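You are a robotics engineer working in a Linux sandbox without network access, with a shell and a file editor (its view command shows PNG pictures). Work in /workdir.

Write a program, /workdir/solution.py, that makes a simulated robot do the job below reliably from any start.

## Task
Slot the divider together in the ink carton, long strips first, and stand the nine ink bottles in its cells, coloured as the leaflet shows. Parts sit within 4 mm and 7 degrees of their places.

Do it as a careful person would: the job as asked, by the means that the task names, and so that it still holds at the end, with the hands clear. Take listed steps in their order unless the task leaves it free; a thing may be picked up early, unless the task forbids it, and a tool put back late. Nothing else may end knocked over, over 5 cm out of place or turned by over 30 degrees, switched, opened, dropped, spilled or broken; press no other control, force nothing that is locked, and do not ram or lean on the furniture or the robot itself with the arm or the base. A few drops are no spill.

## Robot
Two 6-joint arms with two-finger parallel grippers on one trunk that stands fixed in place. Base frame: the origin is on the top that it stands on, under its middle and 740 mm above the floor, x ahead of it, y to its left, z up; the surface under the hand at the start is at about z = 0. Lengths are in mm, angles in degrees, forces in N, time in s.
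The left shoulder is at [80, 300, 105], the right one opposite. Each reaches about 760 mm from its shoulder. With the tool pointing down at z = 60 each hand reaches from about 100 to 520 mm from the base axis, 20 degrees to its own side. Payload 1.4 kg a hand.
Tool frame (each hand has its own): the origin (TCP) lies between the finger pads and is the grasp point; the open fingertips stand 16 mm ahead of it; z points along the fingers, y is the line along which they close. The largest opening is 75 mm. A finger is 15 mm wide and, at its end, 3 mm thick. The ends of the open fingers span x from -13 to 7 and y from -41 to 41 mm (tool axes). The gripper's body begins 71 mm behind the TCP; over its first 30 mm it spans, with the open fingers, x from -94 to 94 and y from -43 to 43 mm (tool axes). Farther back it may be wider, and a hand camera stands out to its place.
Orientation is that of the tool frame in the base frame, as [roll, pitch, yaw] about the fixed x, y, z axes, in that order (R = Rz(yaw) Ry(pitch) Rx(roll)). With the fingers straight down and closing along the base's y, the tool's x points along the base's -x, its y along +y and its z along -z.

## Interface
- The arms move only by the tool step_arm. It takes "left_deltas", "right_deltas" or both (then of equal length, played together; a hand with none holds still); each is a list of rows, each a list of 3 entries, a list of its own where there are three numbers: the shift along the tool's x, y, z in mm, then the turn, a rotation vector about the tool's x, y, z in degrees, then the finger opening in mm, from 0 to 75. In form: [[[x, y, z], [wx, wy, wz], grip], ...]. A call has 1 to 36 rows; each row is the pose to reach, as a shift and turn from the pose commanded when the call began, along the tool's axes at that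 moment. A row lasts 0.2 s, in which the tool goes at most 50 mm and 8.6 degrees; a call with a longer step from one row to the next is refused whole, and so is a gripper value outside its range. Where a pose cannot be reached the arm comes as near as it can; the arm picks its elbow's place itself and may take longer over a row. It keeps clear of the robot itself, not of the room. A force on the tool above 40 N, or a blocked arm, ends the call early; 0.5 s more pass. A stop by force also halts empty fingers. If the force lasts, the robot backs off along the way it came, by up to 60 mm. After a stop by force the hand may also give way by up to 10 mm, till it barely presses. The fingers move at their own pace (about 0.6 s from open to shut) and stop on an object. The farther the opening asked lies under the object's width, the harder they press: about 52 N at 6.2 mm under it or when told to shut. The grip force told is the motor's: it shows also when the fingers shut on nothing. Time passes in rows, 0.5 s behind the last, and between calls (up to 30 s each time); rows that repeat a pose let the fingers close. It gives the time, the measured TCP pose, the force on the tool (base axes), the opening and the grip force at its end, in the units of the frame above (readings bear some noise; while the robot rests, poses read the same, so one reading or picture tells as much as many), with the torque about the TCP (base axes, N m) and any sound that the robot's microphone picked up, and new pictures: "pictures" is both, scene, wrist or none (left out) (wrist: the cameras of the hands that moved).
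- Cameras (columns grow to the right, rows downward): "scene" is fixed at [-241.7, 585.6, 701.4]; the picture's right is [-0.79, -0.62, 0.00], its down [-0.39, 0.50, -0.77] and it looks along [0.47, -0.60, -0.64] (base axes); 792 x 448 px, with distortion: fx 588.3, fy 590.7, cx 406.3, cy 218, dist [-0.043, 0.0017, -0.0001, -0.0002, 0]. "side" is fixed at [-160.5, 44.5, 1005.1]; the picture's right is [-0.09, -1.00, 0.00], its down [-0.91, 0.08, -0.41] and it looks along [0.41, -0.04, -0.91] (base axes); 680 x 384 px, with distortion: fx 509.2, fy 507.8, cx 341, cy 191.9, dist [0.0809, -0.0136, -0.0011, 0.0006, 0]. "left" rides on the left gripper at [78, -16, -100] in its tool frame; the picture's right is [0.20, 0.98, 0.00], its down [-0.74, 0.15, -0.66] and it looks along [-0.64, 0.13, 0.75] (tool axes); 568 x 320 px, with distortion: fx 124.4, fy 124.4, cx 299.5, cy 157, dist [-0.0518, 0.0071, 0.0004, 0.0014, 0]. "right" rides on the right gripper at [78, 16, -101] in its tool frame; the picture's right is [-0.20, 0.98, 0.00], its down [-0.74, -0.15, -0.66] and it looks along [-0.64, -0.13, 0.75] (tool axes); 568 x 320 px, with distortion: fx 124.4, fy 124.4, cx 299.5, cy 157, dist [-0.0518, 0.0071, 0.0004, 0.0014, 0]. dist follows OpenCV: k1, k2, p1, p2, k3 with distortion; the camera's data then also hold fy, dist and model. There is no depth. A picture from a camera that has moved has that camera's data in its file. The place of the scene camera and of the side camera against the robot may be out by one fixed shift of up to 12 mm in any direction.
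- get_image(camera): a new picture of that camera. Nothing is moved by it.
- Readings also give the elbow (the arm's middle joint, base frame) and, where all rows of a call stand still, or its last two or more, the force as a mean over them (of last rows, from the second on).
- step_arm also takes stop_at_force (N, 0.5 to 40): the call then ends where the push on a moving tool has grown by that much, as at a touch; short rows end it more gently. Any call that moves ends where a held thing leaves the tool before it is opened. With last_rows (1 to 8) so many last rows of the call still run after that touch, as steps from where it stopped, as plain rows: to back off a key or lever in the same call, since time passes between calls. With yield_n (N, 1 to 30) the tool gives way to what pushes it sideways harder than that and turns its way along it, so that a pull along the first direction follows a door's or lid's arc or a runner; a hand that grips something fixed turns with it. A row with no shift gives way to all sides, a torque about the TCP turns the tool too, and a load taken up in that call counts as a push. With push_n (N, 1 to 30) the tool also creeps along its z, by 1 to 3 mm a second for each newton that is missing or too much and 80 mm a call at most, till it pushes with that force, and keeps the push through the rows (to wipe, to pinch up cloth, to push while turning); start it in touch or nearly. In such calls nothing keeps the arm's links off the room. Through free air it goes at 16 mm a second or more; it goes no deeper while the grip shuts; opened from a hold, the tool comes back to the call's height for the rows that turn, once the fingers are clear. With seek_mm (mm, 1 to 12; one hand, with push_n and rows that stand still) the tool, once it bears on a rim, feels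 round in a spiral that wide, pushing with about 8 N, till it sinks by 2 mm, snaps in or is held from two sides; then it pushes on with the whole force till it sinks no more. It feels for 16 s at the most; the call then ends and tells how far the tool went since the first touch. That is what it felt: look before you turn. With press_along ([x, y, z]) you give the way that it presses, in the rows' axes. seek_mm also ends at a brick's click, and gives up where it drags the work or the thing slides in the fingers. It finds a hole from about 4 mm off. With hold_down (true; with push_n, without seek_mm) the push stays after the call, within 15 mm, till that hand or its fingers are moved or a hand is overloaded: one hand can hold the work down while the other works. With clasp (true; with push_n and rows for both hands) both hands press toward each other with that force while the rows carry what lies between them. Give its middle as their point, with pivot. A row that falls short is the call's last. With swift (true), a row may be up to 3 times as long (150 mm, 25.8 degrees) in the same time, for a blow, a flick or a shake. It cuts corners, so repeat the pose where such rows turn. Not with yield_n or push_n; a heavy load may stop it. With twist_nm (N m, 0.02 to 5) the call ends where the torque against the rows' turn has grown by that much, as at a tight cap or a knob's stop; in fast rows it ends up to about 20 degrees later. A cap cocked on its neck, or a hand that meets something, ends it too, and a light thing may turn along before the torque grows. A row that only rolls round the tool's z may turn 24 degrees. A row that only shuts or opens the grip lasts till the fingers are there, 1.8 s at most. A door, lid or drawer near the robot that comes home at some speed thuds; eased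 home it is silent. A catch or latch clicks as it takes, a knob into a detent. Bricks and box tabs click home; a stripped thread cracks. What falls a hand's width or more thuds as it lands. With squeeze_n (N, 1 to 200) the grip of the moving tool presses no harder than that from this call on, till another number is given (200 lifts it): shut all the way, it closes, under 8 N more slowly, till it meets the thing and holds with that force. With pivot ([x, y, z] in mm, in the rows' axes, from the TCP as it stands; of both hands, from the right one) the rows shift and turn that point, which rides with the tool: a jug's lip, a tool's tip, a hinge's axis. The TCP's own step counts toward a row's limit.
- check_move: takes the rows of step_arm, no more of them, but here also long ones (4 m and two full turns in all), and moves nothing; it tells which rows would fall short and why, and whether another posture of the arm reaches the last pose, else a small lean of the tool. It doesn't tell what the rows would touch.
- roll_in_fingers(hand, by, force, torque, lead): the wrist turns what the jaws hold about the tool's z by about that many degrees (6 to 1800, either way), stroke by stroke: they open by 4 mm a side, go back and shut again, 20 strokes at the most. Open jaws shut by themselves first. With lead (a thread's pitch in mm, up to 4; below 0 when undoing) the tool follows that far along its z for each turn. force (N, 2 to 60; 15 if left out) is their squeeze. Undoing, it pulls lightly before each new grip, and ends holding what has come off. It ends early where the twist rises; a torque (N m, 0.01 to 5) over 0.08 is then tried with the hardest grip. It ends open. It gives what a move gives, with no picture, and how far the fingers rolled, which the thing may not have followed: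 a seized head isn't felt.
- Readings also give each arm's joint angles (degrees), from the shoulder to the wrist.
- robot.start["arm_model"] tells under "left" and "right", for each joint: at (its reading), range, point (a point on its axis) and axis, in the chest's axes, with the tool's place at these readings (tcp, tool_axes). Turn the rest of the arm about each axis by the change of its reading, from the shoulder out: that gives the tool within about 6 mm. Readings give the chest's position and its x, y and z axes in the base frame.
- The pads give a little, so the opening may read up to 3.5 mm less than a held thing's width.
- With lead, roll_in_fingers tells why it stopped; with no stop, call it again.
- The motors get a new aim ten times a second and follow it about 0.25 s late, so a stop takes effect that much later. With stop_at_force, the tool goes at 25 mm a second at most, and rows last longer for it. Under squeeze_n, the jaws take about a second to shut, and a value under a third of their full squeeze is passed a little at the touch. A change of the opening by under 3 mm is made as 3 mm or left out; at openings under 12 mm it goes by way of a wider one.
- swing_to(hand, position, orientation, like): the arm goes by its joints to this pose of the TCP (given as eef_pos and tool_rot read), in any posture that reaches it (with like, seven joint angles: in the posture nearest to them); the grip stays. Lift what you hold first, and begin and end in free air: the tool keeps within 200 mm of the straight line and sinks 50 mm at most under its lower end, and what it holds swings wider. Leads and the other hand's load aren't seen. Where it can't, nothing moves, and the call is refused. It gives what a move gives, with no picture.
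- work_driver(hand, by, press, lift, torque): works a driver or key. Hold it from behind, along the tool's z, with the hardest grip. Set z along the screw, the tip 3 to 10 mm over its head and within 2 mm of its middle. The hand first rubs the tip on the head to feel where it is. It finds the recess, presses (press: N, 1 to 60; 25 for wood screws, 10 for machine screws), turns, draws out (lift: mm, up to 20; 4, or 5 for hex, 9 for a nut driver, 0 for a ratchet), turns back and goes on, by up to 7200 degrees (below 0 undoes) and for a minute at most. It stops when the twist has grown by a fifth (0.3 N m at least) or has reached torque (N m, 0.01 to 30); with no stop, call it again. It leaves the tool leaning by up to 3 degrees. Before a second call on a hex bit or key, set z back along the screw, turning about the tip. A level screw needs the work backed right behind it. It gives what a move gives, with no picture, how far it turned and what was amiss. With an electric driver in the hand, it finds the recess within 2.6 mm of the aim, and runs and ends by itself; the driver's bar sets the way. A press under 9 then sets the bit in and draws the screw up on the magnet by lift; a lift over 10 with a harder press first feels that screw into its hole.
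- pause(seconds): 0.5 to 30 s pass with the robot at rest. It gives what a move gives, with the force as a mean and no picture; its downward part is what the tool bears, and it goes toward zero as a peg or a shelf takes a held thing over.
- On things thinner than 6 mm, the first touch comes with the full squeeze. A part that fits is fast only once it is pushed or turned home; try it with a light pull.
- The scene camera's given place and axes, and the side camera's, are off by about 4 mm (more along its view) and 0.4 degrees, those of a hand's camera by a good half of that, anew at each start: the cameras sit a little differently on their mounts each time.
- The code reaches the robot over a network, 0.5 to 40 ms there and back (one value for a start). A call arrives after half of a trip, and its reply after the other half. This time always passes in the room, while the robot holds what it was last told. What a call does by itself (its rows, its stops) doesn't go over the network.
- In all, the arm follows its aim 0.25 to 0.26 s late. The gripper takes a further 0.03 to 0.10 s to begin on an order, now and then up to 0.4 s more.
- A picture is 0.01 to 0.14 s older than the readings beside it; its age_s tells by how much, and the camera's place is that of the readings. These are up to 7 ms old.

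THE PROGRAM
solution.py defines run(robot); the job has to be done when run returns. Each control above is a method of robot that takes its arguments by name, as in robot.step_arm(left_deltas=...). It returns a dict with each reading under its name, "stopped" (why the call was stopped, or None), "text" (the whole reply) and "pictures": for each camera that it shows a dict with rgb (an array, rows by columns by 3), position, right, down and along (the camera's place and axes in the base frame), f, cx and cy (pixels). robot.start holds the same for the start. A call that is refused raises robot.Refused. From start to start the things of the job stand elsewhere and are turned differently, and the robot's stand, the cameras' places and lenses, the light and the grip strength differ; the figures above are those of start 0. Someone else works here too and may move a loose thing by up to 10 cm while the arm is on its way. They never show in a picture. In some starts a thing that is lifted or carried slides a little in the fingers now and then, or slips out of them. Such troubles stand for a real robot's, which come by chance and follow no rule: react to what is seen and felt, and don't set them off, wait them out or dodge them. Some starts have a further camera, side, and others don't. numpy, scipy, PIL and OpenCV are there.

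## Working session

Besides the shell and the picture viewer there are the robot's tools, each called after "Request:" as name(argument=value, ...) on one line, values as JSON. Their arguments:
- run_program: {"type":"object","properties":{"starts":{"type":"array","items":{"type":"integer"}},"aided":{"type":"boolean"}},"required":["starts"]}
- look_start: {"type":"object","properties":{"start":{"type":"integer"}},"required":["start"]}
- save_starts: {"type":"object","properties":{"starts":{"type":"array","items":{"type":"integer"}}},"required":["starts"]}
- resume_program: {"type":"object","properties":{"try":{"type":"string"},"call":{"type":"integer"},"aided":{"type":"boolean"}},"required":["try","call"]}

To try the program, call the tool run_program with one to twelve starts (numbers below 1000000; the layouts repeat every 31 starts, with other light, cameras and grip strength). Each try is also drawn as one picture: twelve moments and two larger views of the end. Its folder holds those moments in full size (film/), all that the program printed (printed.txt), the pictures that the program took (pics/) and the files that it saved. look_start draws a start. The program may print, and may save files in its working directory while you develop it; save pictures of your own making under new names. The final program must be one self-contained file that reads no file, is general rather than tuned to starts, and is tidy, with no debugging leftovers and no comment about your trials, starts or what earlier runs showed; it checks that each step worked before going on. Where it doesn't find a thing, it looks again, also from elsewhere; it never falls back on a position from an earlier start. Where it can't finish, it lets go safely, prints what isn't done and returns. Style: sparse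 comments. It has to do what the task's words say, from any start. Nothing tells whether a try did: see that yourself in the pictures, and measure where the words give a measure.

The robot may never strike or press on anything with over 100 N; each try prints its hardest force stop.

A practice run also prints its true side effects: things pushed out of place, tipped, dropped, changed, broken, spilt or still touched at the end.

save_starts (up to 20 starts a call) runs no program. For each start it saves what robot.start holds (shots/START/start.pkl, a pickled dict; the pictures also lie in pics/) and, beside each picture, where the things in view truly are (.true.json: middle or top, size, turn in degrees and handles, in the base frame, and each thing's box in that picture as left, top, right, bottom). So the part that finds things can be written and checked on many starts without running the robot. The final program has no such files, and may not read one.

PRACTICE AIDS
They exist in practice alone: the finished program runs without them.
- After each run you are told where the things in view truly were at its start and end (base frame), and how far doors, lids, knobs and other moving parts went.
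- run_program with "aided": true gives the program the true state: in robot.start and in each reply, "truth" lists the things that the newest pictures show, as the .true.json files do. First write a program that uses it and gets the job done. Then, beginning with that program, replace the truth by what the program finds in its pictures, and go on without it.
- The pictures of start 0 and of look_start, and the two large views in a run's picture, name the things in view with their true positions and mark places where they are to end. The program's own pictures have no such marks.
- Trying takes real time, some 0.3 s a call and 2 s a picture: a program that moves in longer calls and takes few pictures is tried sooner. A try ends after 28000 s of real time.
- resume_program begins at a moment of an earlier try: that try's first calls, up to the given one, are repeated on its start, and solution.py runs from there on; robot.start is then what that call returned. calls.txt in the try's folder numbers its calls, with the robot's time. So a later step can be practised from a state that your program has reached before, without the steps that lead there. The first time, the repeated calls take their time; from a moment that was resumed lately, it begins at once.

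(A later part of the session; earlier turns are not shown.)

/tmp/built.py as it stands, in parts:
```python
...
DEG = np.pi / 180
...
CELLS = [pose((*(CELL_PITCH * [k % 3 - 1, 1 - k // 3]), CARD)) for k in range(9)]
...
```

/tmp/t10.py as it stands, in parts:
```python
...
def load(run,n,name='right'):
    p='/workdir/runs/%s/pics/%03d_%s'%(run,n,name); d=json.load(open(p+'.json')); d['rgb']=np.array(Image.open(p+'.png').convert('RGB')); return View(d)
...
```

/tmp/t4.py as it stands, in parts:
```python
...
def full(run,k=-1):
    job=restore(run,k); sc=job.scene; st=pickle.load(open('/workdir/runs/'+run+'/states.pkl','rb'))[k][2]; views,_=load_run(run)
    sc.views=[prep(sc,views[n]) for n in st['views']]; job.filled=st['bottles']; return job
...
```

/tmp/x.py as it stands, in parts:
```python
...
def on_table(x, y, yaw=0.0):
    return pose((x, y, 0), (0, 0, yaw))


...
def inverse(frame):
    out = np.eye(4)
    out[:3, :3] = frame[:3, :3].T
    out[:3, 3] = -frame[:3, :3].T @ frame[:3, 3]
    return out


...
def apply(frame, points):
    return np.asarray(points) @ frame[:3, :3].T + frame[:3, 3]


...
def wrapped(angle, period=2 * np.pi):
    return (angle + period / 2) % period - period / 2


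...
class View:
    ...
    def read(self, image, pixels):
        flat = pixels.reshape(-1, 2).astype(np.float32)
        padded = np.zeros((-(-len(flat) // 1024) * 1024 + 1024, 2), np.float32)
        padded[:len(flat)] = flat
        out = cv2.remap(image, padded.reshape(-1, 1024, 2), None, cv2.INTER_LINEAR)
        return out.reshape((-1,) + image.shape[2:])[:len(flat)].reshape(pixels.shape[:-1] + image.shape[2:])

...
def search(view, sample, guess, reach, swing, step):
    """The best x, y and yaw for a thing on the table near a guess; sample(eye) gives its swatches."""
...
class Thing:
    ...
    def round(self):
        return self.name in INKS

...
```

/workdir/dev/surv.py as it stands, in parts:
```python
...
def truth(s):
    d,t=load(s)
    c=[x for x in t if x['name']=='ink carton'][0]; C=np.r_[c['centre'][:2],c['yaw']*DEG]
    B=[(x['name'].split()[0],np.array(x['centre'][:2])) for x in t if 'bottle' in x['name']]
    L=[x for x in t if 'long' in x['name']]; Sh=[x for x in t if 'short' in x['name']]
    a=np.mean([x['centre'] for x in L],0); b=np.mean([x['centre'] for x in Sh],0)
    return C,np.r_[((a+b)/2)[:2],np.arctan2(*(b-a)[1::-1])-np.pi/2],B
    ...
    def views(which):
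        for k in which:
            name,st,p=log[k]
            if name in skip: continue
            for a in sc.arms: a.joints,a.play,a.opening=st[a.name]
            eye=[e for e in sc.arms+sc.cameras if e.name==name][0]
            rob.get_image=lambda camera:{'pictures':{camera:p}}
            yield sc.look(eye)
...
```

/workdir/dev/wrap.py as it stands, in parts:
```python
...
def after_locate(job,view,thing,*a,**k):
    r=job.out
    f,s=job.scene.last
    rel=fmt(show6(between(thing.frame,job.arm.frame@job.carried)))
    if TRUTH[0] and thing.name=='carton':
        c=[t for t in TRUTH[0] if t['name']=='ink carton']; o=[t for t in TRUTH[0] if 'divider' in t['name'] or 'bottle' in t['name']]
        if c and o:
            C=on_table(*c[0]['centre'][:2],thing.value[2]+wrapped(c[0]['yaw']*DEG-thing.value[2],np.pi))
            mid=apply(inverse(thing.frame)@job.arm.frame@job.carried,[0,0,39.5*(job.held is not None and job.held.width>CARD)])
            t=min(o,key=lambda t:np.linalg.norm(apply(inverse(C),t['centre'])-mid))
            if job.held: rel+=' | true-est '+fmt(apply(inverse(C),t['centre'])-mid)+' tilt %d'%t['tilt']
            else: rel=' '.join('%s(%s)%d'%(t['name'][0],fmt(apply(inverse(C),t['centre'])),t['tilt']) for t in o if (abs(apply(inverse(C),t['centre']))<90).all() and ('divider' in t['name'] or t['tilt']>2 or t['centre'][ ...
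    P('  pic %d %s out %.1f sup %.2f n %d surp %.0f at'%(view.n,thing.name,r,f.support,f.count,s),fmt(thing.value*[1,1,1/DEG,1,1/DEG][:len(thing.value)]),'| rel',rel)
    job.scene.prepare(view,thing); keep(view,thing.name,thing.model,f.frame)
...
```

Request:
run_program(starts=[212,213,214,215,216,217,218,219,220,221,222,223], aided=true)

```text
start 212: the program ran to its end; ended at 1311 s after 657 calls; force stops 0; side effects: none; picture: runs/025_start212/film.png
truly, at the start (base frame, mm): ink carton middle [396.0, -313.0, 25.0], turned 177.0 degrees; long divider strip middle [210.0, -143.0, 33.0], turned -93.0 degrees; short divider strip middle [297.0, -148.0, 33.0], turned -93.0 degrees; long divider strip middle [253.0, -145.0, 33.0], turned -93.0 degrees; short divider strip middle [341.0, -150.0, 33.0], turned -93.0 degrees; red ink bottle middle [262.0, -621.0, 40.0], turned -127.0 degrees; green ink bottle middle [192.0, -365.0, 40.0], turned 139.0 degrees; blue ink bottle middle [448.0, -752.0, 40.0], turned -92.0 degrees; green ink bottle middle [464.0, -486.0, 40.0], turned -168.0 degrees; yellow ink bottle middle [379.0, -559.0, 40.0], turned -142.0 degrees; green ink bottle middle [246.0, -272.0, 40.0], turned 68.0 degrees; blue ink bottle middle [268.0, -492.0, 40.0], turned -153.0 degrees; green ink bottle middle [605.0, -562.0, 40.0], turned -130.0 degrees; red ink bottle middle [131.0, -535.0, 40.0], turned -138.0 degrees; blue plug middle [404.0, 238.0, 7.0], turned -90.0 degrees; blue plug middle [404.0, 152.0, 7.0], turned -90.0 degrees
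truly, at the end (base frame, mm): ink carton middle [403.0, -306.0, 25.0], turned 174.0 degrees; long divider strip middle [401.0, -328.0, 25.0], turned 175.0 degrees; short divider strip middle [377.0, -302.0, 25.0], turned 84.0 degrees; long divider strip middle [405.0, -282.0, 25.0], turned 174.0 degrees; short divider strip middle [429.0, -308.0, 25.0], turned -96.0 degrees; red ink bottle middle [461.0, -266.0, 43.0], turned -57.0 degrees; green ink bottle middle [454.0, -309.0, 43.0], turned -169.0 degrees; blue ink bottle middle [453.0, -356.0, 43.0], turned -53.0 degrees; green ink bottle middle [350.0, -298.0, 43.0], turned -152.0 degrees; yellow ink bottle middle [404.0, -305.0, 43.0], turned -115.0 degrees; green ink bottle middle [409.0, -259.0, 43.0], turned 92.0 degrees; blue ink bottle middle [353.0, -254.0, 43.0], turned 60.0 degrees; green ink bottle middle [396.0, -353.0, 43.0], turned -112.0 degrees; red ink bottle middle [347.0, -347.0, 43.0], turned -69.0 degrees; blue lead middle [291.0, 195.0, 3.0]; strip stand middle [276.0, -147.0, 11.0], turned -93.0 degrees
Done: the divider is built and the nine bottles stand in their cells.
worst long 2: 1.4 mm 0 deg | short 2: 1.3 mm 0 deg | bottle 9: 3.2 mm 0 deg
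real time 2136 s, 228 pictures

start 213: the program ran to its end; ended at 772 s after 456 calls; force stops 0; side effects: none; picture: runs/025_start213/film.png
truly, at the start (base frame, mm): ink carton middle [284.0, -248.0, 25.0], turned 90.0 degrees; long divider strip middle [245.0, -15.0, 33.0], turned -83.0 degrees; short divider strip middle [332.0, -4.0, 33.0], turned -83.0 degrees; long divider strip middle [289.0, -9.0, 33.0], turned -83.0 degrees; short divider strip middle [376.0, 2.0, 33.0], turned -83.0 degrees; red ink bottle middle [410.0, -159.0, 40.0], turned 145.0 degrees; green ink bottle middle [172.0, -132.0, 40.0], turned 82.0 degrees; blue ink bottle middle [332.0, -656.0, 40.0], turned -74.0 degrees; green ink bottle middle [456.0, -334.0, 40.0], turned 27.0 degrees; yellow ink bottle middle [386.0, -512.0, 40.0], turned 84.0 degrees; green ink bottle middle [211.0, -425.0, 40.0], turned 27.0 degrees; blue ink bottle middle [529.0, -560.0, 40.0], turned 39.0 degrees; green ink bottle middle [378.0, -412.0, 40.0], turned 100.0 degrees; red ink bottle middle [213.0, -505.0, 40.0], turned -39.0 degrees; blue plug middle [404.0, 252.0, 7.0], turned -90.0 degrees; blue plug middle [404.0, 338.0, 7.0], turned -90.0 degrees
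truly, at the end (base frame, mm): ink carton middle [286.0, -254.0, 25.0], turned 86.0 degrees; long divider strip middle [262.0, -252.0, 25.0], turned -94.0 degrees; short divider strip middle [287.0, -227.0, 25.0], turned 175.0 degrees; long divider strip middle [308.0, -255.0, 25.0], turned -95.0 degrees; short divider strip middle [283.0, -281.0, 25.0], turned 176.0 degrees; red ink bottle middle [326.0, -308.0, 43.0], turned 126.0 degrees; green ink bottle middle [330.0, -258.0, 43.0], turned 20.0 degrees; blue ink bottle middle [236.0, -303.0, 43.0], turned -49.0 degrees; green ink bottle middle [282.0, -308.0, 43.0], turned 23.0 degrees; yellow ink bottle middle [286.0, -255.0, 43.0], turned 128.0 degrees; green ink bottle middle [239.0, -251.0, 43.0], turned 86.0 degrees; blue ink bottle middle [335.0, -205.0, 43.0], turned 95.0 degrees; green ink bottle middle [289.0, -203.0, 43.0], turned 146.0 degrees; red ink bottle middle [243.0, -197.0, 43.0], turned 22.0 degrees; blue lead middle [291.0, 295.0, 3.0]; blue plug middle [404.0, 338.0, 7.0], turned -90.0 degrees
Done: the divider is built and the nine bottles stand in their cells.
worst long 2: 1.6 mm 0 deg | short 2: 1.3 mm 0 deg | bottle 9: 3.9 mm 0 deg
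real time 1290 s, 163 pictures

start 214: the program ran to its end; ended at 215 s after 109 calls; force stops 0; side effects: none; picture: runs/025_start214/film.png
truly, at the start (base frame, mm): ink carton middle [414.0, -388.0, 25.0], turned 177.0 degrees; long divider strip middle [261.0, -140.0, 33.0], turned -79.0 degrees; short divider strip middle [347.0, -123.0, 33.0], turned -79.0 degrees; long divider strip middle [304.0, -131.0, 33.0], turned -79.0 degrees; short divider strip middle [390.0, -114.0, 33.0], turned -79.0 degrees; red ink bottle middle [110.0, -511.0, 40.0], turned -149.0 degrees; green ink bottle middle [273.0, -361.0, 40.0], turned -49.0 degrees; blue ink bottle middle [296.0, -691.0, 40.0], turned 57.0 degrees; green ink bottle middle [409.0, -527.0, 40.0], turned -78.0 degrees; yellow ink bottle middle [357.0, -614.0, 40.0], turned -77.0 degrees; green ink bottle middle [149.0, -364.0, 40.0], turned 92.0 degrees; blue ink bottle middle [265.0, -272.0, 40.0], turned 148.0 degrees; green ink bottle middle [478.0, -539.0, 40.0], turned 69.0 degrees; red ink bottle middle [225.0, -572.0, 40.0], turned 174.0 degrees; blue plug middle [404.0, 238.0, 7.0], turned -90.0 degrees; blue plug middle [404.0, 152.0, 7.0], turned -90.0 degrees
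truly, at the end (base frame, mm): ink carton middle [412.0, -388.0, 25.0], turned 177.0 degrees; long divider strip middle [410.0, -411.0, 25.0], turned 177.0 degrees; short divider strip middle [347.0, -122.0, 33.0], turned -79.0 degrees; long divider strip middle [413.0, -364.0, 25.0], turned 177.0 degrees; short divider strip middle [390.0, -114.0, 33.0], turned -79.0 degrees; red ink bottle middle [110.0, -511.0, 40.0], turned -149.0 degrees; green ink bottle middle [273.0, -361.0, 40.0], turned -49.0 degrees; blue ink bottle middle [296.0, -691.0, 40.0], turned 57.0 degrees; green ink bottle middle [409.0, -527.0, 40.0], turned -78.0 degrees; yellow ink bottle middle [357.0, -614.0, 40.0], turned -77.0 degrees; green ink bottle middle [149.0, -364.0, 40.0], turned 92.0 degrees; blue ink bottle middle [265.0, -272.0, 40.0], turned 148.0 degrees; green ink bottle middle [478.0, -539.0, 40.0], turned 69.0 degrees; red ink bottle middle [236.0, -633.0, 40.0], turned -167.0 degrees; blue lead middle [291.0, 195.0, 3.0]; blue plug middle [404.0, 238.0, 7.0], turned -90.0 degrees
Not done: 3 of the 4 strips and 9 of the 9 bottles are not in place (a long strip has fallen over in the carton).
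worst long 2: 0.9 mm 0 deg | short 2: 272.8 mm 0 deg | bottle 9: 265.9 mm 0 deg
real time 306 s, 39 pictures

start 215: the program ran to its end; ended at 1475 s after 728 calls; force stops 0; side effects: none; picture: runs/025_start215/film.png
truly, at the start (base frame, mm): ink carton middle [250.0, 51.0, 25.0], turned -90.0 degrees; long divider strip middle [255.0, 255.0, 33.0], turned -108.0 degrees; short divider strip middle [339.0, 227.0, 33.0], turned -108.0 degrees; long divider strip middle [297.0, 241.0, 33.0], turned -108.0 degrees; short divider strip middle [380.0, 213.0, 33.0], turned -108.0 degrees; red ink bottle middle [264.0, -345.0, 40.0], turned -51.0 degrees; green ink bottle middle [131.0, 192.0, 40.0], turned -53.0 degrees; blue ink bottle middle [292.0, -137.0, 40.0], turned -169.0 degrees; green ink bottle middle [362.0, -98.0, 40.0], turned 52.0 degrees; yellow ink bottle middle [403.0, -245.0, 40.0], turned -114.0 degrees; green ink bottle middle [110.0, 62.0, 40.0], turned -111.0 degrees; blue ink bottle middle [23.0, -108.0, 40.0], turned -50.0 degrees; green ink bottle middle [391.0, 97.0, 40.0], turned 30.0 degrees; red ink bottle middle [292.0, -222.0, 40.0], turned -41.0 degrees; strip stand middle [318.0, 234.0, 11.0], turned -108.0 degrees; red plug middle [303.0, 402.0, 7.0], turned -90.0 degrees
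truly, at the end (base frame, mm): ink carton middle [237.0, 49.0, 25.0], turned -90.0 degrees; long divider strip middle [260.0, 48.0, 25.0], turned 90.0 degrees; short divider strip middle [237.0, 22.0, 25.0], turned 179.0 degrees; long divider strip middle [214.0, 48.0, 25.0], turned 90.0 degrees; short divider strip middle [237.0, 74.0, 25.0], turned 180.0 degrees; red ink bottle middle [282.0, -5.0, 43.0], turned -85.0 degrees; green ink bottle middle [236.0, 103.0, 43.0], turned -81.0 degrees; blue ink bottle middle [192.0, -3.0, 43.0], turned -123.0 degrees; green ink bottle middle [282.0, 47.0, 43.0], turned 67.0 degrees; yellow ink bottle middle [238.0, 49.0, 43.0], turned -37.0 degrees; green ink bottle middle [192.0, 48.0, 43.0], turned -125.0 degrees; blue ink bottle middle [283.0, 100.0, 43.0], turned -35.0 degrees; green ink bottle middle [236.0, -5.0, 43.0], turned 27.0 degrees; red ink bottle middle [191.0, 100.0, 43.0], turned 21.0 degrees; red plug middle [303.0, 402.0, 7.0], turned -90.0 degrees; red lead middle [191.0, 445.0, 3.0]
Done: the divider is built and the nine bottles stand in their cells.
worst long 2: 1.1 mm 0 deg | short 2: 1.5 mm 0 deg | bottle 9: 2.9 mm 0 deg
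real time 2165 s, 244 pictures

start 216: the program ran to its end; ended at 1098 s after 584 calls; force stops 0; side effects: none; picture: runs/025_start216/film.png
truly, at the start (base frame, mm): ink carton middle [250.0, -7.0, 25.0], turned -3.0 degrees; long divider strip middle [260.0, 214.0, 33.0], turned -64.0 degrees; short divider strip middle [338.0, 253.0, 33.0], turned -64.0 degrees; long divider strip middle [299.0, 234.0, 33.0], turned -64.0 degrees; short divider strip middle [378.0, 273.0, 33.0], turned -64.0 degrees; red ink bottle middle [327.0, -207.0, 40.0], turned 173.0 degrees; green ink bottle middle [40.0, -133.0, 40.0], turned -136.0 degrees; blue ink bottle middle [377.0, -18.0, 40.0], turned 157.0 degrees; green ink bottle middle [384.0, 78.0, 40.0], turned -3.0 degrees; yellow ink bottle middle [330.0, -302.0, 40.0], turned -23.0 degrees; green ink bottle middle [251.0, -175.0, 40.0], turned 148.0 degrees; blue ink bottle middle [206.0, -327.0, 40.0], turned 12.0 degrees; green ink bottle middle [323.0, -133.0, 40.0], turned 26.0 degrees; red ink bottle middle [136.0, -213.0, 40.0], turned -49.0 degrees; strip stand middle [319.0, 244.0, 11.0], turned -64.0 degrees; red plug middle [303.0, 402.0, 7.0], turned -90.0 degrees
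truly, at the end (base frame, mm): ink carton middle [247.0, 8.0, 25.0], turned 0.0 degrees; long divider strip middle [246.0, -14.0, 25.0], turned 0.0 degrees; short divider strip middle [220.0, 9.0, 25.0], turned -90.0 degrees; long divider strip middle [246.0, 32.0, 25.0], turned 0.0 degrees; short divider strip middle [272.0, 9.0, 25.0], turned -90.0 degrees; red ink bottle middle [301.0, 54.0, 43.0], turned -159.0 degrees; green ink bottle middle [246.0, -39.0, 43.0], turned -148.0 degrees; blue ink bottle middle [194.0, 56.0, 43.0], turned 142.0 degrees; green ink bottle middle [298.0, 10.0, 43.0], turned 69.0 degrees; yellow ink bottle middle [248.0, 8.0, 43.0], turned 39.0 degrees; green ink bottle middle [194.0, 8.0, 43.0], turned -167.0 degrees; blue ink bottle middle [301.0, -36.0, 43.0], turned 132.0 degrees; green ink bottle middle [249.0, 56.0, 43.0], turned 70.0 degrees; red ink bottle middle [192.0, -36.0, 43.0], turned -2.0 degrees; red plug middle [303.0, 402.0, 7.0], turned -90.0 degrees; red lead middle [191.0, 445.0, 3.0]
Done: the divider is built and the nine bottles stand in their cells.
worst long 2: 1.8 mm 1 deg | short 2: 1.8 mm 1 deg | bottle 9: 3.6 mm 0 deg
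real time 1856 s, 202 pictures

start 217: the program ran to its end; ended at 730 s after 466 calls; force stops 0; side effects: none; picture: runs/025_start217/film.png
truly, at the start (base frame, mm): ink carton middle [249.0, 81.0, 25.0], turned -94.0 degrees; long divider strip middle [205.0, 268.0, 33.0], turned -73.0 degrees; short divider strip middle [289.0, 294.0, 33.0], turned -73.0 degrees; long divider strip middle [247.0, 281.0, 33.0], turned -73.0 degrees; short divider strip middle [331.0, 307.0, 33.0], turned -73.0 degrees; red ink bottle middle [155.0, -352.0, 40.0], turned 166.0 degrees; green ink bottle middle [111.0, 61.0, 40.0], turned -39.0 degrees; blue ink bottle middle [270.0, -154.0, 40.0], turned 172.0 degrees; green ink bottle middle [354.0, -168.0, 40.0], turned -59.0 degrees; yellow ink bottle middle [379.0, 2.0, 40.0], turned 78.0 degrees; green ink bottle middle [72.0, -153.0, 40.0], turned -4.0 degrees; blue ink bottle middle [328.0, -330.0, 40.0], turned 88.0 degrees; green ink bottle middle [303.0, -246.0, 40.0], turned -103.0 degrees; red ink bottle middle [187.0, -150.0, 40.0], turned -90.0 degrees; strip stand middle [268.0, 288.0, 11.0], turned -73.0 degrees; red plug middle [303.0, 402.0, 7.0], turned -90.0 degrees
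truly, at the end (base frame, mm): ink carton middle [248.0, 82.0, 25.0], turned -93.0 degrees; long divider strip middle [225.0, 82.0, 25.0], turned -94.0 degrees; short divider strip middle [249.0, 107.0, 25.0], turned -4.0 degrees; long divider strip middle [271.0, 80.0, 25.0], turned -92.0 degrees; short divider strip middle [246.0, 54.0, 25.0], turned -2.0 degrees; red ink bottle middle [202.0, 135.0, 43.0], turned 58.0 degrees; green ink bottle middle [294.0, 80.0, 43.0], turned -11.0 degrees; blue ink bottle middle [296.0, 134.0, 43.0], turned -159.0 degrees; green ink bottle middle [251.0, 134.0, 43.0], turned -18.0 degrees; yellow ink bottle middle [248.0, 82.0, 43.0], turned 107.0 degrees; green ink bottle middle [248.0, 31.0, 43.0], turned 26.0 degrees; blue ink bottle middle [199.0, 29.0, 43.0], turned 161.0 degrees; green ink bottle middle [201.0, 82.0, 43.0], turned -47.0 degrees; red ink bottle middle [294.0, 25.0, 43.0], turned -62.0 degrees; red plug middle [303.0, 402.0, 7.0], turned -90.0 degrees; red lead middle [191.0, 445.0, 3.0]
Done: the divider is built and the nine bottles stand in their cells.
worst long 2: 1.3 mm 0 deg | short 2: 1.7 mm 0 deg | bottle 9: 3.4 mm 0 deg
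real time 1093 s, 159 pictures

start 218: the program ran to its end; ended at 857 s after 501 calls; force stops 0; side effects: none; picture: runs/025_start218/film.png
truly, at the start (base frame, mm): ink carton middle [290.0, -3.0, 25.0], turned 27.0 degrees; long divider strip middle [197.0, 271.0, 33.0], turned -119.0 degrees; short divider strip middle [274.0, 228.0, 33.0], turned -119.0 degrees; long divider strip middle [236.0, 250.0, 33.0], turned -119.0 degrees; short divider strip middle [312.0, 206.0, 33.0], turned -119.0 degrees; red ink bottle middle [85.0, -171.0, 40.0], turned -158.0 degrees; green ink bottle middle [168.0, -167.0, 40.0], turned 152.0 degrees; blue ink bottle middle [264.0, -213.0, 40.0], turned 127.0 degrees; green ink bottle middle [390.0, -146.0, 40.0], turned -114.0 degrees; yellow ink bottle middle [439.0, -315.0, 40.0], turned 65.0 degrees; green ink bottle middle [91.0, 23.0, 40.0], turned 9.0 degrees; blue ink bottle middle [158.0, -391.0, 40.0], turned -130.0 degrees; green ink bottle middle [305.0, -289.0, 40.0], turned 11.0 degrees; red ink bottle middle [-45.0, -131.0, 40.0], turned -11.0 degrees; red plug middle [303.0, 352.0, 7.0], turned -90.0 degrees; strip stand middle [255.0, 239.0, 11.0], turned -119.0 degrees
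truly, at the end (base frame, mm): ink carton middle [287.0, 7.0, 25.0], turned 28.0 degrees; long divider strip middle [298.0, -13.0, 25.0], turned 28.0 degrees; short divider strip middle [264.0, -5.0, 25.0], turned 118.0 degrees; long divider strip middle [276.0, 28.0, 25.0], turned -151.0 degrees; short divider strip middle [310.0, 19.0, 25.0], turned 118.0 degrees; red ink bottle middle [262.0, -61.0, 43.0], turned 169.0 degrees; green ink bottle middle [335.0, 34.0, 43.0], turned -177.0 degrees; blue ink bottle middle [219.0, 22.0, 43.0], turned 170.0 degrees; green ink bottle middle [263.0, 46.0, 43.0], turned -87.0 degrees; yellow ink bottle middle [286.0, 7.0, 43.0], turned 104.0 degrees; green ink bottle middle [238.0, -18.0, 43.0], turned -35.0 degrees; blue ink bottle middle [358.0, -8.0, 43.0], turned -27.0 degrees; green ink bottle middle [307.0, -33.0, 43.0], turned 54.0 degrees; red ink bottle middle [311.0, 72.0, 43.0], turned -42.0 degrees; red lead middle [191.0, 395.0, 3.0]; red plug middle [303.0, 352.0, 7.0], turned -90.0 degrees
Done: the divider is built and the nine bottles stand in their cells.
worst long 2: 0.7 mm 0 deg | short 2: 0.6 mm 0 deg | bottle 9: 3.2 mm 0 deg
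real time 1269 s, 171 pictures

start 219: the program ran to its end; ended at 227 s after 108 calls; force stops 0; side effects: none; picture: runs/025_start219/film.png
truly, at the start (base frame, mm): ink carton middle [372.0, -244.0, 25.0], turned -83.0 degrees; long divider strip middle [201.0, -78.0, 33.0], turned -62.0 degrees; short divider strip middle [279.0, -37.0, 33.0], turned -62.0 degrees; long divider strip middle [240.0, -57.0, 33.0], turned -62.0 degrees; short divider strip middle [318.0, -16.0, 33.0], turned -62.0 degrees; red ink bottle middle [494.0, -250.0, 40.0], turned 89.0 degrees; green ink bottle middle [309.0, -390.0, 40.0], turned -170.0 degrees; blue ink bottle middle [348.0, -584.0, 40.0], turned 56.0 degrees; green ink bottle middle [396.0, -399.0, 40.0], turned 33.0 degrees; yellow ink bottle middle [505.0, -579.0, 40.0], turned 147.0 degrees; green ink bottle middle [62.0, -505.0, 40.0], turned 4.0 degrees; blue ink bottle middle [194.0, -346.0, 40.0], turned -123.0 degrees; green ink bottle middle [429.0, -512.0, 40.0], turned -36.0 degrees; red ink bottle middle [332.0, -507.0, 40.0], turned 102.0 degrees; blue plug middle [404.0, 252.0, 7.0], turned -90.0 degrees; blue plug middle [404.0, 338.0, 7.0], turned -90.0 degrees
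truly, at the end (base frame, mm): ink carton middle [372.0, -248.0, 25.0], turned -84.0 degrees; long divider strip middle [348.0, -251.0, 25.0], turned -84.0 degrees; short divider strip middle [278.0, -37.0, 33.0], turned -62.0 degrees; long divider strip middle [396.0, -245.0, 25.0], turned -84.0 degrees; short divider strip middle [317.0, -17.0, 33.0], turned -62.0 degrees; red ink bottle middle [494.0, -250.0, 40.0], turned 89.0 degrees; green ink bottle middle [309.0, -390.0, 40.0], turned -170.0 degrees; blue ink bottle middle [348.0, -584.0, 40.0], turned 56.0 degrees; green ink bottle middle [396.0, -399.0, 40.0], turned 33.0 degrees; yellow ink bottle middle [505.0, -579.0, 40.0], turned 147.0 degrees; green ink bottle middle [62.0, -505.0, 40.0], turned 4.0 degrees; blue ink bottle middle [194.0, -346.0, 40.0], turned -123.0 degrees; green ink bottle middle [429.0, -512.0, 40.0], turned -36.0 degrees; red ink bottle middle [332.0, -507.0, 40.0], turned 102.0 degrees; blue lead middle [291.0, 295.0, 3.0]; blue plug middle [404.0, 338.0, 7.0], turned -90.0 degrees
Not done: 3 of the 4 strips and 9 of the 9 bottles are not in place (a long strip has fallen over in the carton).
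worst long 2: 0.8 mm 0 deg | short 2: 211.4 mm 0 deg | bottle 9: 334.7 mm 0 deg
real time 353 s, 41 pictures

start 220: the program ran to its end; ended at 237 s after 114 calls; force stops 0; side effects: none; picture: runs/025_start220/film.png
truly, at the start (base frame, mm): ink carton middle [399.0, -240.0, 25.0], turned 79.0 degrees; long divider strip middle [260.0, -18.0, 33.0], turned -109.0 degrees; short divider strip middle [343.0, -46.0, 33.0], turned -109.0 degrees; long divider strip middle [302.0, -32.0, 33.0], turned -109.0 degrees; short divider strip middle [385.0, -61.0, 33.0], turned -109.0 degrees; red ink bottle middle [218.0, -187.0, 40.0], turned -35.0 degrees; green ink bottle middle [337.0, -526.0, 40.0], turned 3.0 degrees; blue ink bottle middle [208.0, -359.0, 40.0], turned -175.0 degrees; green ink bottle middle [364.0, -375.0, 40.0], turned 89.0 degrees; yellow ink bottle middle [443.0, -452.0, 40.0], turned 0.0 degrees; green ink bottle middle [202.0, -462.0, 40.0], turned 177.0 degrees; blue ink bottle middle [282.0, -448.0, 40.0], turned 157.0 degrees; green ink bottle middle [572.0, -566.0, 40.0], turned -157.0 degrees; red ink bottle middle [316.0, -599.0, 40.0], turned 2.0 degrees; blue plug middle [404.0, 252.0, 7.0], turned -90.0 degrees; blue plug middle [404.0, 338.0, 7.0], turned -90.0 degrees
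truly, at the end (base frame, mm): ink carton middle [399.0, -242.0, 25.0], turned 79.0 degrees; long divider strip middle [421.0, -247.0, 25.0], turned -101.0 degrees; short divider strip middle [343.0, -46.0, 33.0], turned -109.0 degrees; long divider strip middle [375.0, -237.0, 25.0], turned -101.0 degrees; short divider strip middle [385.0, -60.0, 33.0], turned -109.0 degrees; red ink bottle middle [218.0, -187.0, 40.0], turned -35.0 degrees; green ink bottle middle [337.0, -526.0, 40.0], turned 3.0 degrees; blue ink bottle middle [208.0, -359.0, 40.0], turned -175.0 degrees; green ink bottle middle [364.0, -375.0, 40.0], turned 89.0 degrees; yellow ink bottle middle [443.0, -452.0, 40.0], turned 0.0 degrees; green ink bottle middle [202.0, -462.0, 40.0], turned 177.0 degrees; blue ink bottle middle [282.0, -448.0, 40.0], turned 157.0 degrees; green ink bottle middle [572.0, -566.0, 40.0], turned -157.0 degrees; red ink bottle middle [316.0, -599.0, 40.0], turned 2.0 degrees; blue lead middle [291.0, 295.0, 3.0]; blue plug middle [404.0, 338.0, 7.0], turned -90.0 degrees
Not done: 3 of the 4 strips and 9 of the 9 bottles are not in place (a long strip has fallen over in the carton).
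worst long 2: 1.2 mm 0 deg | short 2: 180.8 mm 0 deg | bottle 9: 313.6 mm 0 deg
real time 371 s, 40 pictures

start 221: the program ran to its end; ended at 832 s after 504 calls; force stops 0; side effects: none; picture: runs/025_start221/film.png
truly, at the start (base frame, mm): ink carton middle [357.0, -236.0, 25.0], turned -86.0 degrees; long divider strip middle [222.0, -18.0, 33.0], turned -106.0 degrees; short divider strip middle [307.0, -42.0, 33.0], turned -106.0 degrees; long divider strip middle [264.0, -30.0, 33.0], turned -106.0 degrees; short divider strip middle [349.0, -54.0, 33.0], turned -106.0 degrees; red ink bottle middle [156.0, -258.0, 40.0], turned -165.0 degrees; green ink bottle middle [147.0, -487.0, 40.0], turned 117.0 degrees; blue ink bottle middle [217.0, -319.0, 40.0], turned -86.0 degrees; green ink bottle middle [445.0, -375.0, 40.0], turned 73.0 degrees; yellow ink bottle middle [370.0, -426.0, 40.0], turned 178.0 degrees; green ink bottle middle [228.0, -478.0, 40.0], turned -57.0 degrees; blue ink bottle middle [483.0, -561.0, 40.0], turned 155.0 degrees; green ink bottle middle [478.0, -179.0, 40.0], turned 173.0 degrees; red ink bottle middle [364.0, -506.0, 40.0], turned 72.0 degrees; blue plug middle [404.0, 252.0, 7.0], turned -90.0 degrees; blue plug middle [404.0, 338.0, 7.0], turned -90.0 degrees
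truly, at the end (base frame, mm): ink carton middle [347.0, -236.0, 25.0], turned -83.0 degrees; long divider strip middle [369.0, -234.0, 25.0], turned -84.0 degrees; short divider strip middle [349.0, -263.0, 25.0], turned -174.0 degrees; long divider strip middle [323.0, -239.0, 25.0], turned -84.0 degrees; short divider strip middle [344.0, -210.0, 25.0], turned -174.0 degrees; red ink bottle middle [398.0, -285.0, 43.0], turned -55.0 degrees; green ink bottle middle [392.0, -231.0, 43.0], turned -161.0 degrees; blue ink bottle middle [306.0, -296.0, 43.0], turned -35.0 degrees; green ink bottle middle [350.0, -288.0, 43.0], turned 93.0 degrees; yellow ink bottle middle [344.0, -239.0, 43.0], turned -160.0 degrees; green ink bottle middle [340.0, -187.0, 43.0], turned 9.0 degrees; blue ink bottle middle [388.0, -180.0, 43.0], turned -158.0 degrees; green ink bottle middle [300.0, -242.0, 43.0], turned 178.0 degrees; red ink bottle middle [296.0, -189.0, 43.0], turned 154.0 degrees; blue lead middle [291.0, 295.0, 3.0]; blue plug middle [404.0, 338.0, 7.0], turned -90.0 degrees
Done: the divider is built and the nine bottles stand in their cells.
worst long 2: 1.6 mm 0 deg | short 2: 1.4 mm 2 deg | bottle 9: 4.3 mm 0 deg
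real time 1222 s, 173 pictures

start 222: the program ran to its end; ended at 869 s after 434 calls; force stops 0; side effects: none; picture: runs/025_start222/film.png
truly, at the start (base frame, mm): ink carton middle [423.0, -256.0, 25.0], turned -80.0 degrees; long divider strip middle [310.0, -58.0, 33.0], turned -99.0 degrees; short divider strip middle [397.0, -71.0, 33.0], turned -99.0 degrees; long divider strip middle [354.0, -64.0, 33.0], turned -99.0 degrees; short divider strip middle [441.0, -78.0, 33.0], turned -99.0 degrees; red ink bottle middle [233.0, -428.0, 40.0], turned 109.0 degrees; green ink bottle middle [241.0, -33.0, 40.0], turned 11.0 degrees; blue ink bottle middle [468.0, -406.0, 40.0], turned 131.0 degrees; green ink bottle middle [479.0, -490.0, 40.0], turned -139.0 degrees; yellow ink bottle middle [350.0, -419.0, 40.0], turned -34.0 degrees; green ink bottle middle [296.0, -252.0, 40.0], turned 172.0 degrees; blue ink bottle middle [214.0, -334.0, 40.0], turned 126.0 degrees; green ink bottle middle [584.0, -593.0, 40.0], turned -39.0 degrees; red ink bottle middle [324.0, -575.0, 40.0], turned -104.0 degrees; blue plug middle [404.0, 252.0, 7.0], turned -90.0 degrees; blue plug middle [404.0, 338.0, 7.0], turned -90.0 degrees
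truly, at the end (base frame, mm): ink carton middle [421.0, -254.0, 25.0], turned -82.0 degrees; long divider strip middle [397.0, -258.0, 25.0], turned 98.0 degrees; short divider strip middle [416.0, -228.0, 25.0], turned -171.0 degrees; long divider strip middle [443.0, -251.0, 25.0], turned 98.0 degrees; short divider strip middle [424.0, -280.0, 25.0], turned -171.0 degrees; red ink bottle middle [473.0, -300.0, 43.0], turned 150.0 degrees; green ink bottle middle [413.0, -201.0, 43.0], turned -23.0 degrees; blue ink bottle middle [457.0, -197.0, 43.0], turned 156.0 degrees; green ink bottle middle [533.0, -528.0, 19.0], turned -122.0 degrees; yellow ink bottle middle [418.0, -254.0, 43.0], turned -3.0 degrees; green ink bottle middle [466.0, -248.0, 43.0], turned 168.0 degrees; blue ink bottle middle [214.0, -334.0, 40.0], turned 126.0 degrees; green ink bottle middle [584.0, -593.0, 40.0], turned -39.0 degrees; red ink bottle middle [324.0, -575.0, 40.0], turned -104.0 degrees; blue lead middle [291.0, 295.0, 3.0]; blue plug middle [404.0, 338.0, 7.0], turned -90.0 degrees
Not done: 0 of the 4 strips and 4 of the 9 bottles are not in place (the green is no longer there; the green has moved).
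worst long 2: 1.3 mm 0 deg | short 2: 1.3 mm 0 deg | bottle 9: 312.7 mm 92 deg
real time 1506 s, 155 pictures

start 223: the program ran to its end; ended at 870 s after 513 calls; force stops 0; side effects: none; picture: runs/025_start223/film.png
truly, at the start (base frame, mm): ink carton middle [320.0, 184.0, 25.0], turned -92.0 degrees; long divider strip middle [276.0, 376.0, 33.0], turned -99.0 degrees; short divider strip middle [363.0, 363.0, 33.0], turned -99.0 degrees; long divider strip middle [320.0, 369.0, 33.0], turned -99.0 degrees; short divider strip middle [406.0, 356.0, 33.0], turned -99.0 degrees; red ink bottle middle [182.0, 256.0, 40.0], turned 111.0 degrees; green ink bottle middle [188.0, 116.0, 40.0], turned 40.0 degrees; blue ink bottle middle [275.0, -45.0, 40.0], turned 140.0 degrees; green ink bottle middle [374.0, 20.0, 40.0], turned 95.0 degrees; yellow ink bottle middle [424.0, -46.0, 40.0], turned 3.0 degrees; green ink bottle middle [81.0, -90.0, 40.0], turned 24.0 degrees; blue ink bottle middle [116.0, 160.0, 40.0], turned 123.0 degrees; green ink bottle middle [378.0, -106.0, 40.0], turned -171.0 degrees; red ink bottle middle [306.0, -209.0, 40.0], turned -172.0 degrees; strip stand middle [341.0, 366.0, 11.0], turned -99.0 degrees; ink carton leaflet middle [546.0, 206.0, 133.0], turned -90.0 degrees
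truly, at the end (base frame, mm): ink carton middle [309.0, 187.0, 25.0], turned -87.0 degrees; long divider strip middle [332.0, 188.0, 25.0], turned 93.0 degrees; short divider strip middle [310.0, 161.0, 25.0], turned -177.0 degrees; long divider strip middle [285.0, 186.0, 25.0], turned 93.0 degrees; short divider strip middle [307.0, 214.0, 25.0], turned -177.0 degrees; red ink bottle middle [259.0, 237.0, 43.0], turned 63.0 degrees; green ink bottle middle [262.0, 187.0, 43.0], turned 45.0 degrees; blue ink bottle middle [351.0, 245.0, 43.0], turned -170.0 degrees; green ink bottle middle [305.0, 241.0, 43.0], turned 129.0 degrees; yellow ink bottle middle [310.0, 188.0, 43.0], turned 38.0 degrees; green ink bottle middle [310.0, 137.0, 43.0], turned 120.0 degrees; blue ink bottle middle [266.0, 132.0, 43.0], turned 112.0 degrees; green ink bottle middle [356.0, 190.0, 43.0], turned -126.0 degrees; red ink bottle middle [357.0, 138.0, 43.0], turned -138.0 degrees; strip stand middle [342.0, 366.0, 11.0], turned -99.0 degrees; red plug middle [303.0, 502.0, 7.0], turned -90.0 degrees
Done: the divider is built and the nine bottles stand in their cells.
worst long 2: 0.6 mm 0 deg | short 2: 0.8 mm 0 deg | bottle 9: 3.5 mm 0 deg
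real time 1491 s, 171 pictures
```

```bash
cd /workdir/dev; grep -h CHECK ../runs/025_start2{14,19,20}/trace.txt | cut -c6- | tr '\n' ';'; echo; grep -h -E "NOTE|DROP" ../runs/025_*/trace.txt | cut -c6-60 | sort | uniq -c | sort -rn; cat > errs.py <<'EOF'
from lib import *
import pickle,glob,sys
E=[]
for d in sorted(sum([glob.glob('/workdir/runs/%s*'%a) for a in sys.argv[1:]],[])):
    try: V,_=pickle.load(open(d+'/views.pkl','rb'))
    except Exception: continue
    T=[v[-1] for v in V if v[-1] and any(t['name']=='ink carton' for t in v[-1])]
    if not T: continue
    T=T[-1]; c=[t for t in T if t['name']=='ink carton'][0]
    import re
    yaw=float(re.findall(r'carton out .* at \S+ \S+ (\S+)',open(d+'/trace.txt').read())[-1])*DEG
    C=on_table(*c['centre'][:2],yaw+wrapped(c['yaw']*DEG-yaw,np.pi)); row=np.full((9,2),np.nan)
    for t in T:
        if 'bottle' in t['name']:
            p=apply(inverse(C),t['centre'])[:2]; k=np.argmin([np.linalg.norm(p-s[:2,3]) for s in CELLS])
            if np.linalg.norm(p-CELLS[k][:2,3])<10: row[k]=p-CELLS[k][:2,3]
    if np.isfinite(row).all(): E.append(row); print(d[-12:],' '.join('%4.1f,%4.1f'%tuple(r) for r in row))
E=np.array(E); print('mean',E.mean(0).T.round(1)); print('sd',E.std((0,1)), 'over 3.5:',(np.linalg.norm(E,axis=-1)>3.5).sum(),'of',E.size//2)
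EOF
python errs.py 025
```

```text
CHECK True pic 25 0.88;CHECK True pic 36 0.88;CHECK False pic 37 0.00;CHECK False pic 38 0.00;CHECK False pic 39 0.00;CHECK True pic 25 0.69;CHECK True pic 36 0.67;CHECK False pic 37 0.00;CHECK False pic 38 0.00;CHECK False pic 39 0.00;CHECK False pic 40 0.00;CHECK False pic 41 0.00;CHECK True pic 25 0.76;CHECK True pic 36 0.79;CHECK False pic 37 0.00;CHECK False pic 38 0.00;CHECK False pic 39 0.00;CHECK False pic 40 0.00;
      7 NOTE FORCED: the held thing left the tool
      6 NOTE the green is no longer there
      6 NOTE the green has moved
      5 NOTE the red bottle is not in its seat
      3 NOTE the green bottle is not in its seat
      2 NOTE the red is no longer there
      2 NOTE the carton has moved
      2 NOTE the blue is no longer there
      2 NOTE the blue bottle is not in its seat
      2 NOTE stopped in row 5 (right hand): the held thing left
      1 NOTE the yellow bottle is not in its seat
      1 NOTE the way to the red bottle is no longer free
      1 NOTE the red has moved
      1 NOTE the carton is no longer there
      1 NOTE stopped in row 8 (right hand): the held thing left
      1 NOTE stopped in row 7 (right hand): the held thing left
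      1 NOTE no red bottle is in sight and in reach
      1 NOTE first edge caught
      1 DROP in 6.3 s
      1 DROP in 5.5 s
      1 DROP in 5.2 s
      1 DROP in 4.3 s
      1 DROP in 3.6 s
      1 DROP in 3.2 s
      1 DROP in 2.1 s
025_start212 -2.2,-0.5  1.1, 0.4  0.5,-1.2 -0.5, 2.4  0.9, 1.1 -2.0, 2.3  1.6, 0.4 -2.0,-0.5  2.0, 2.5
025_start213  0.7,-1.5  0.9,-2.8 -1.9,-3.3  1.9,-0.6  1.0, 0.1  1.1,-0.2 -0.9, 0.1  0.3,-0.1 -0.6, 0.5
025_start215  1.0,-2.0 -1.0,-2.0 -2.0,-1.0 -1.0, 1.0  0.0,-1.0  1.0, 1.0 -1.0, 2.0 -2.0, 2.0 -2.0, 1.0
025_start216  0.0, 1.0  2.0, 1.0  1.0,-1.0  0.0, 0.0  1.0, 0.0 -2.0, 2.0 -2.0, 3.0 -1.0, 0.0  1.0, 3.0
025_start217 -1.4,-1.8 -0.4,-1.0  1.5, 1.9  0.9, 0.3 -0.0, 0.0 -2.1, 2.7  2.5,-1.7  2.5, 0.1  2.5, 0.8
025_start218  0.0,-1.8 -2.9,-1.3 -1.3,-0.9 -2.0, 0.9 -0.9, 0.5  2.1, 1.3 -1.0,-1.3 -1.1, 2.3  2.6, 0.4
025_start221 -1.6, 1.0 -0.2, 0.4 -0.1,-2.1  1.0, 3.4 -2.6, 3.3 -3.5, 1.0 -1.9, 2.4 -0.5, 1.7 -2.4,-0.5
025_start223  0.3,-1.2  2.5,-0.1 -0.5, 0.3  3.0, 1.6  0.9,-1.1  1.1, 1.2  1.6, 1.6  0.5,-0.1  2.7, 2.0
mean [[-0.4  0.2 -0.3  0.4  0.  -0.5 -0.1 -0.4  0.7]
 [-0.9 -0.7 -0.9  1.1  0.4  1.4  0.8  0.7  1.2]]
sd [1.59 1.52] over 3.5: 5 of 72
```

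```bash
cd /workdir/dev; cat > /tmp/t11.py <<'EOF'
from lib import *
import pickle,glob,sys,re
A=[]
for d in sorted(sum([glob.glob('/workdir/runs/%s*'%a) for a in sys.argv[1:]],[])):
    try: V,_=pickle.load(open(d+'/views.pkl','rb'))
    except Exception: continue
    tr=open(d+'/trace.txt').read().split('\n'); truth={v[0]:v[-1] for v in V}; del V
    events=[]; rel=None
    for l in tr:
        m=re.search(r'pic (\d+) carton out .* at \S+ \S+ (\S+) \| rel (.*)',l)
        if m:
            yaw=float(m.group(2))*DEG
            if 'true-est' in l: rel=[float(x) for x in m.group(3).replace('| true-est','').split()[:9]]
        m=re.search(r'PLAN .* way \[(.*?)\]',l)
        if m: way=float(m.group(1).split()[1])
        m=re.search(r'CHECK True pic (\d+) \S+ \d+ (\S+) (\S+)',l)
        if m: events.append((int(m.group(1)),yaw,rel,way,float(m.group(2)),float(m.group(3))))
    if len(events)!=9: continue
    def offs(n,yaw):
        T=truth[n]; c=[t for t in T if t['name']=='ink carton'][0]
        C=on_table(*c['centre'][:2],yaw+wrapped(c['yaw']*DEG-yaw,np.pi)); row=np.full((9,2),np.nan)
        for t in T:
            if 'bottle' in t['name']:
                p=apply(inverse(C),t['centre'])[:2]; k=np.argmin([np.linalg.norm(p-s[:2,3]) for s in CELLS])
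                if np.linalg.norm(p-CELLS[k][:2,3])<10: row[k]=p-CELLS[k][:2,3]
        return row
    O=np.array([offs(e[0],e[1]) for e in events])
    for k,e in enumerate(events):
        est=np.array(e[2][:2])-CELLS[k][:2,3]
        A.append([*est,*e[2][6:8],*O[k,k],*O[-1,k],e[4],e[5],e[3],k])
A=np.array(A); A=A[np.isfinite(A).all(1)]; print(len(A))
print('est at floor',A[:,0:2].mean(0),A[:,0:2].std(0),'true-est',A[:,2:4].std(0))
print('after release',A[:,4:6].std(0),' end',A[:,6:8].std(0),' end-release',(A[:,6:8]-A[:,4:6]).std(0),'release - true at floor',(A[:,4:6]-A[:,0:2]-A[:,2:4]).std(0))
print('confirm fit - truth',(A[:,8:10]-A[:,4:6]).mean(0),(A[:,8:10]-A[:,4:6]).std(0))
for row in range(3):
  for w in (-1,1):
    s=(A[:,11]//3==row)&(A[:,10]==w)
    if s.sum(): print('row',row,'way',w,s.sum(),'release y %.1f+-%.1f end y %.1f+-%.1f'%(A[s,5].mean(),A[s,5].std(),A[s,7].mean(),A[s,7].std()))
print('end r',np.percentile(np.linalg.norm(A[:,6:8],axis=1),[50,90,97,99,100]))
EOF
PYTHONPATH=.:$PYTHONPATH python /tmp/t11.py 025 021 020
```

```text
162
est at floor [-0.08 -0.09] [1.44 1.31] true-est [0.74 0.91]
after release [1.52 1.47]  end [1.52 1.43]  end-release [0.53 0.63] release - true at floor [0.67 0.81]
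confirm fit - truth [-0.08 -0.14] [0.74 0.92]
row 0 way 1 54 release y -0.9+-1.2 end y -0.8+-1.2
row 1 way -1 54 release y 0.8+-1.2 end y 0.9+-1.2
row 2 way -1 53 release y 0.6+-1.3 end y 0.7+-1.2
row 2 way 1 1 release y -1.8+-0.0 end y -2.7+-0.0
end r [1.89 3.16 3.66 4.05 4.38]
```

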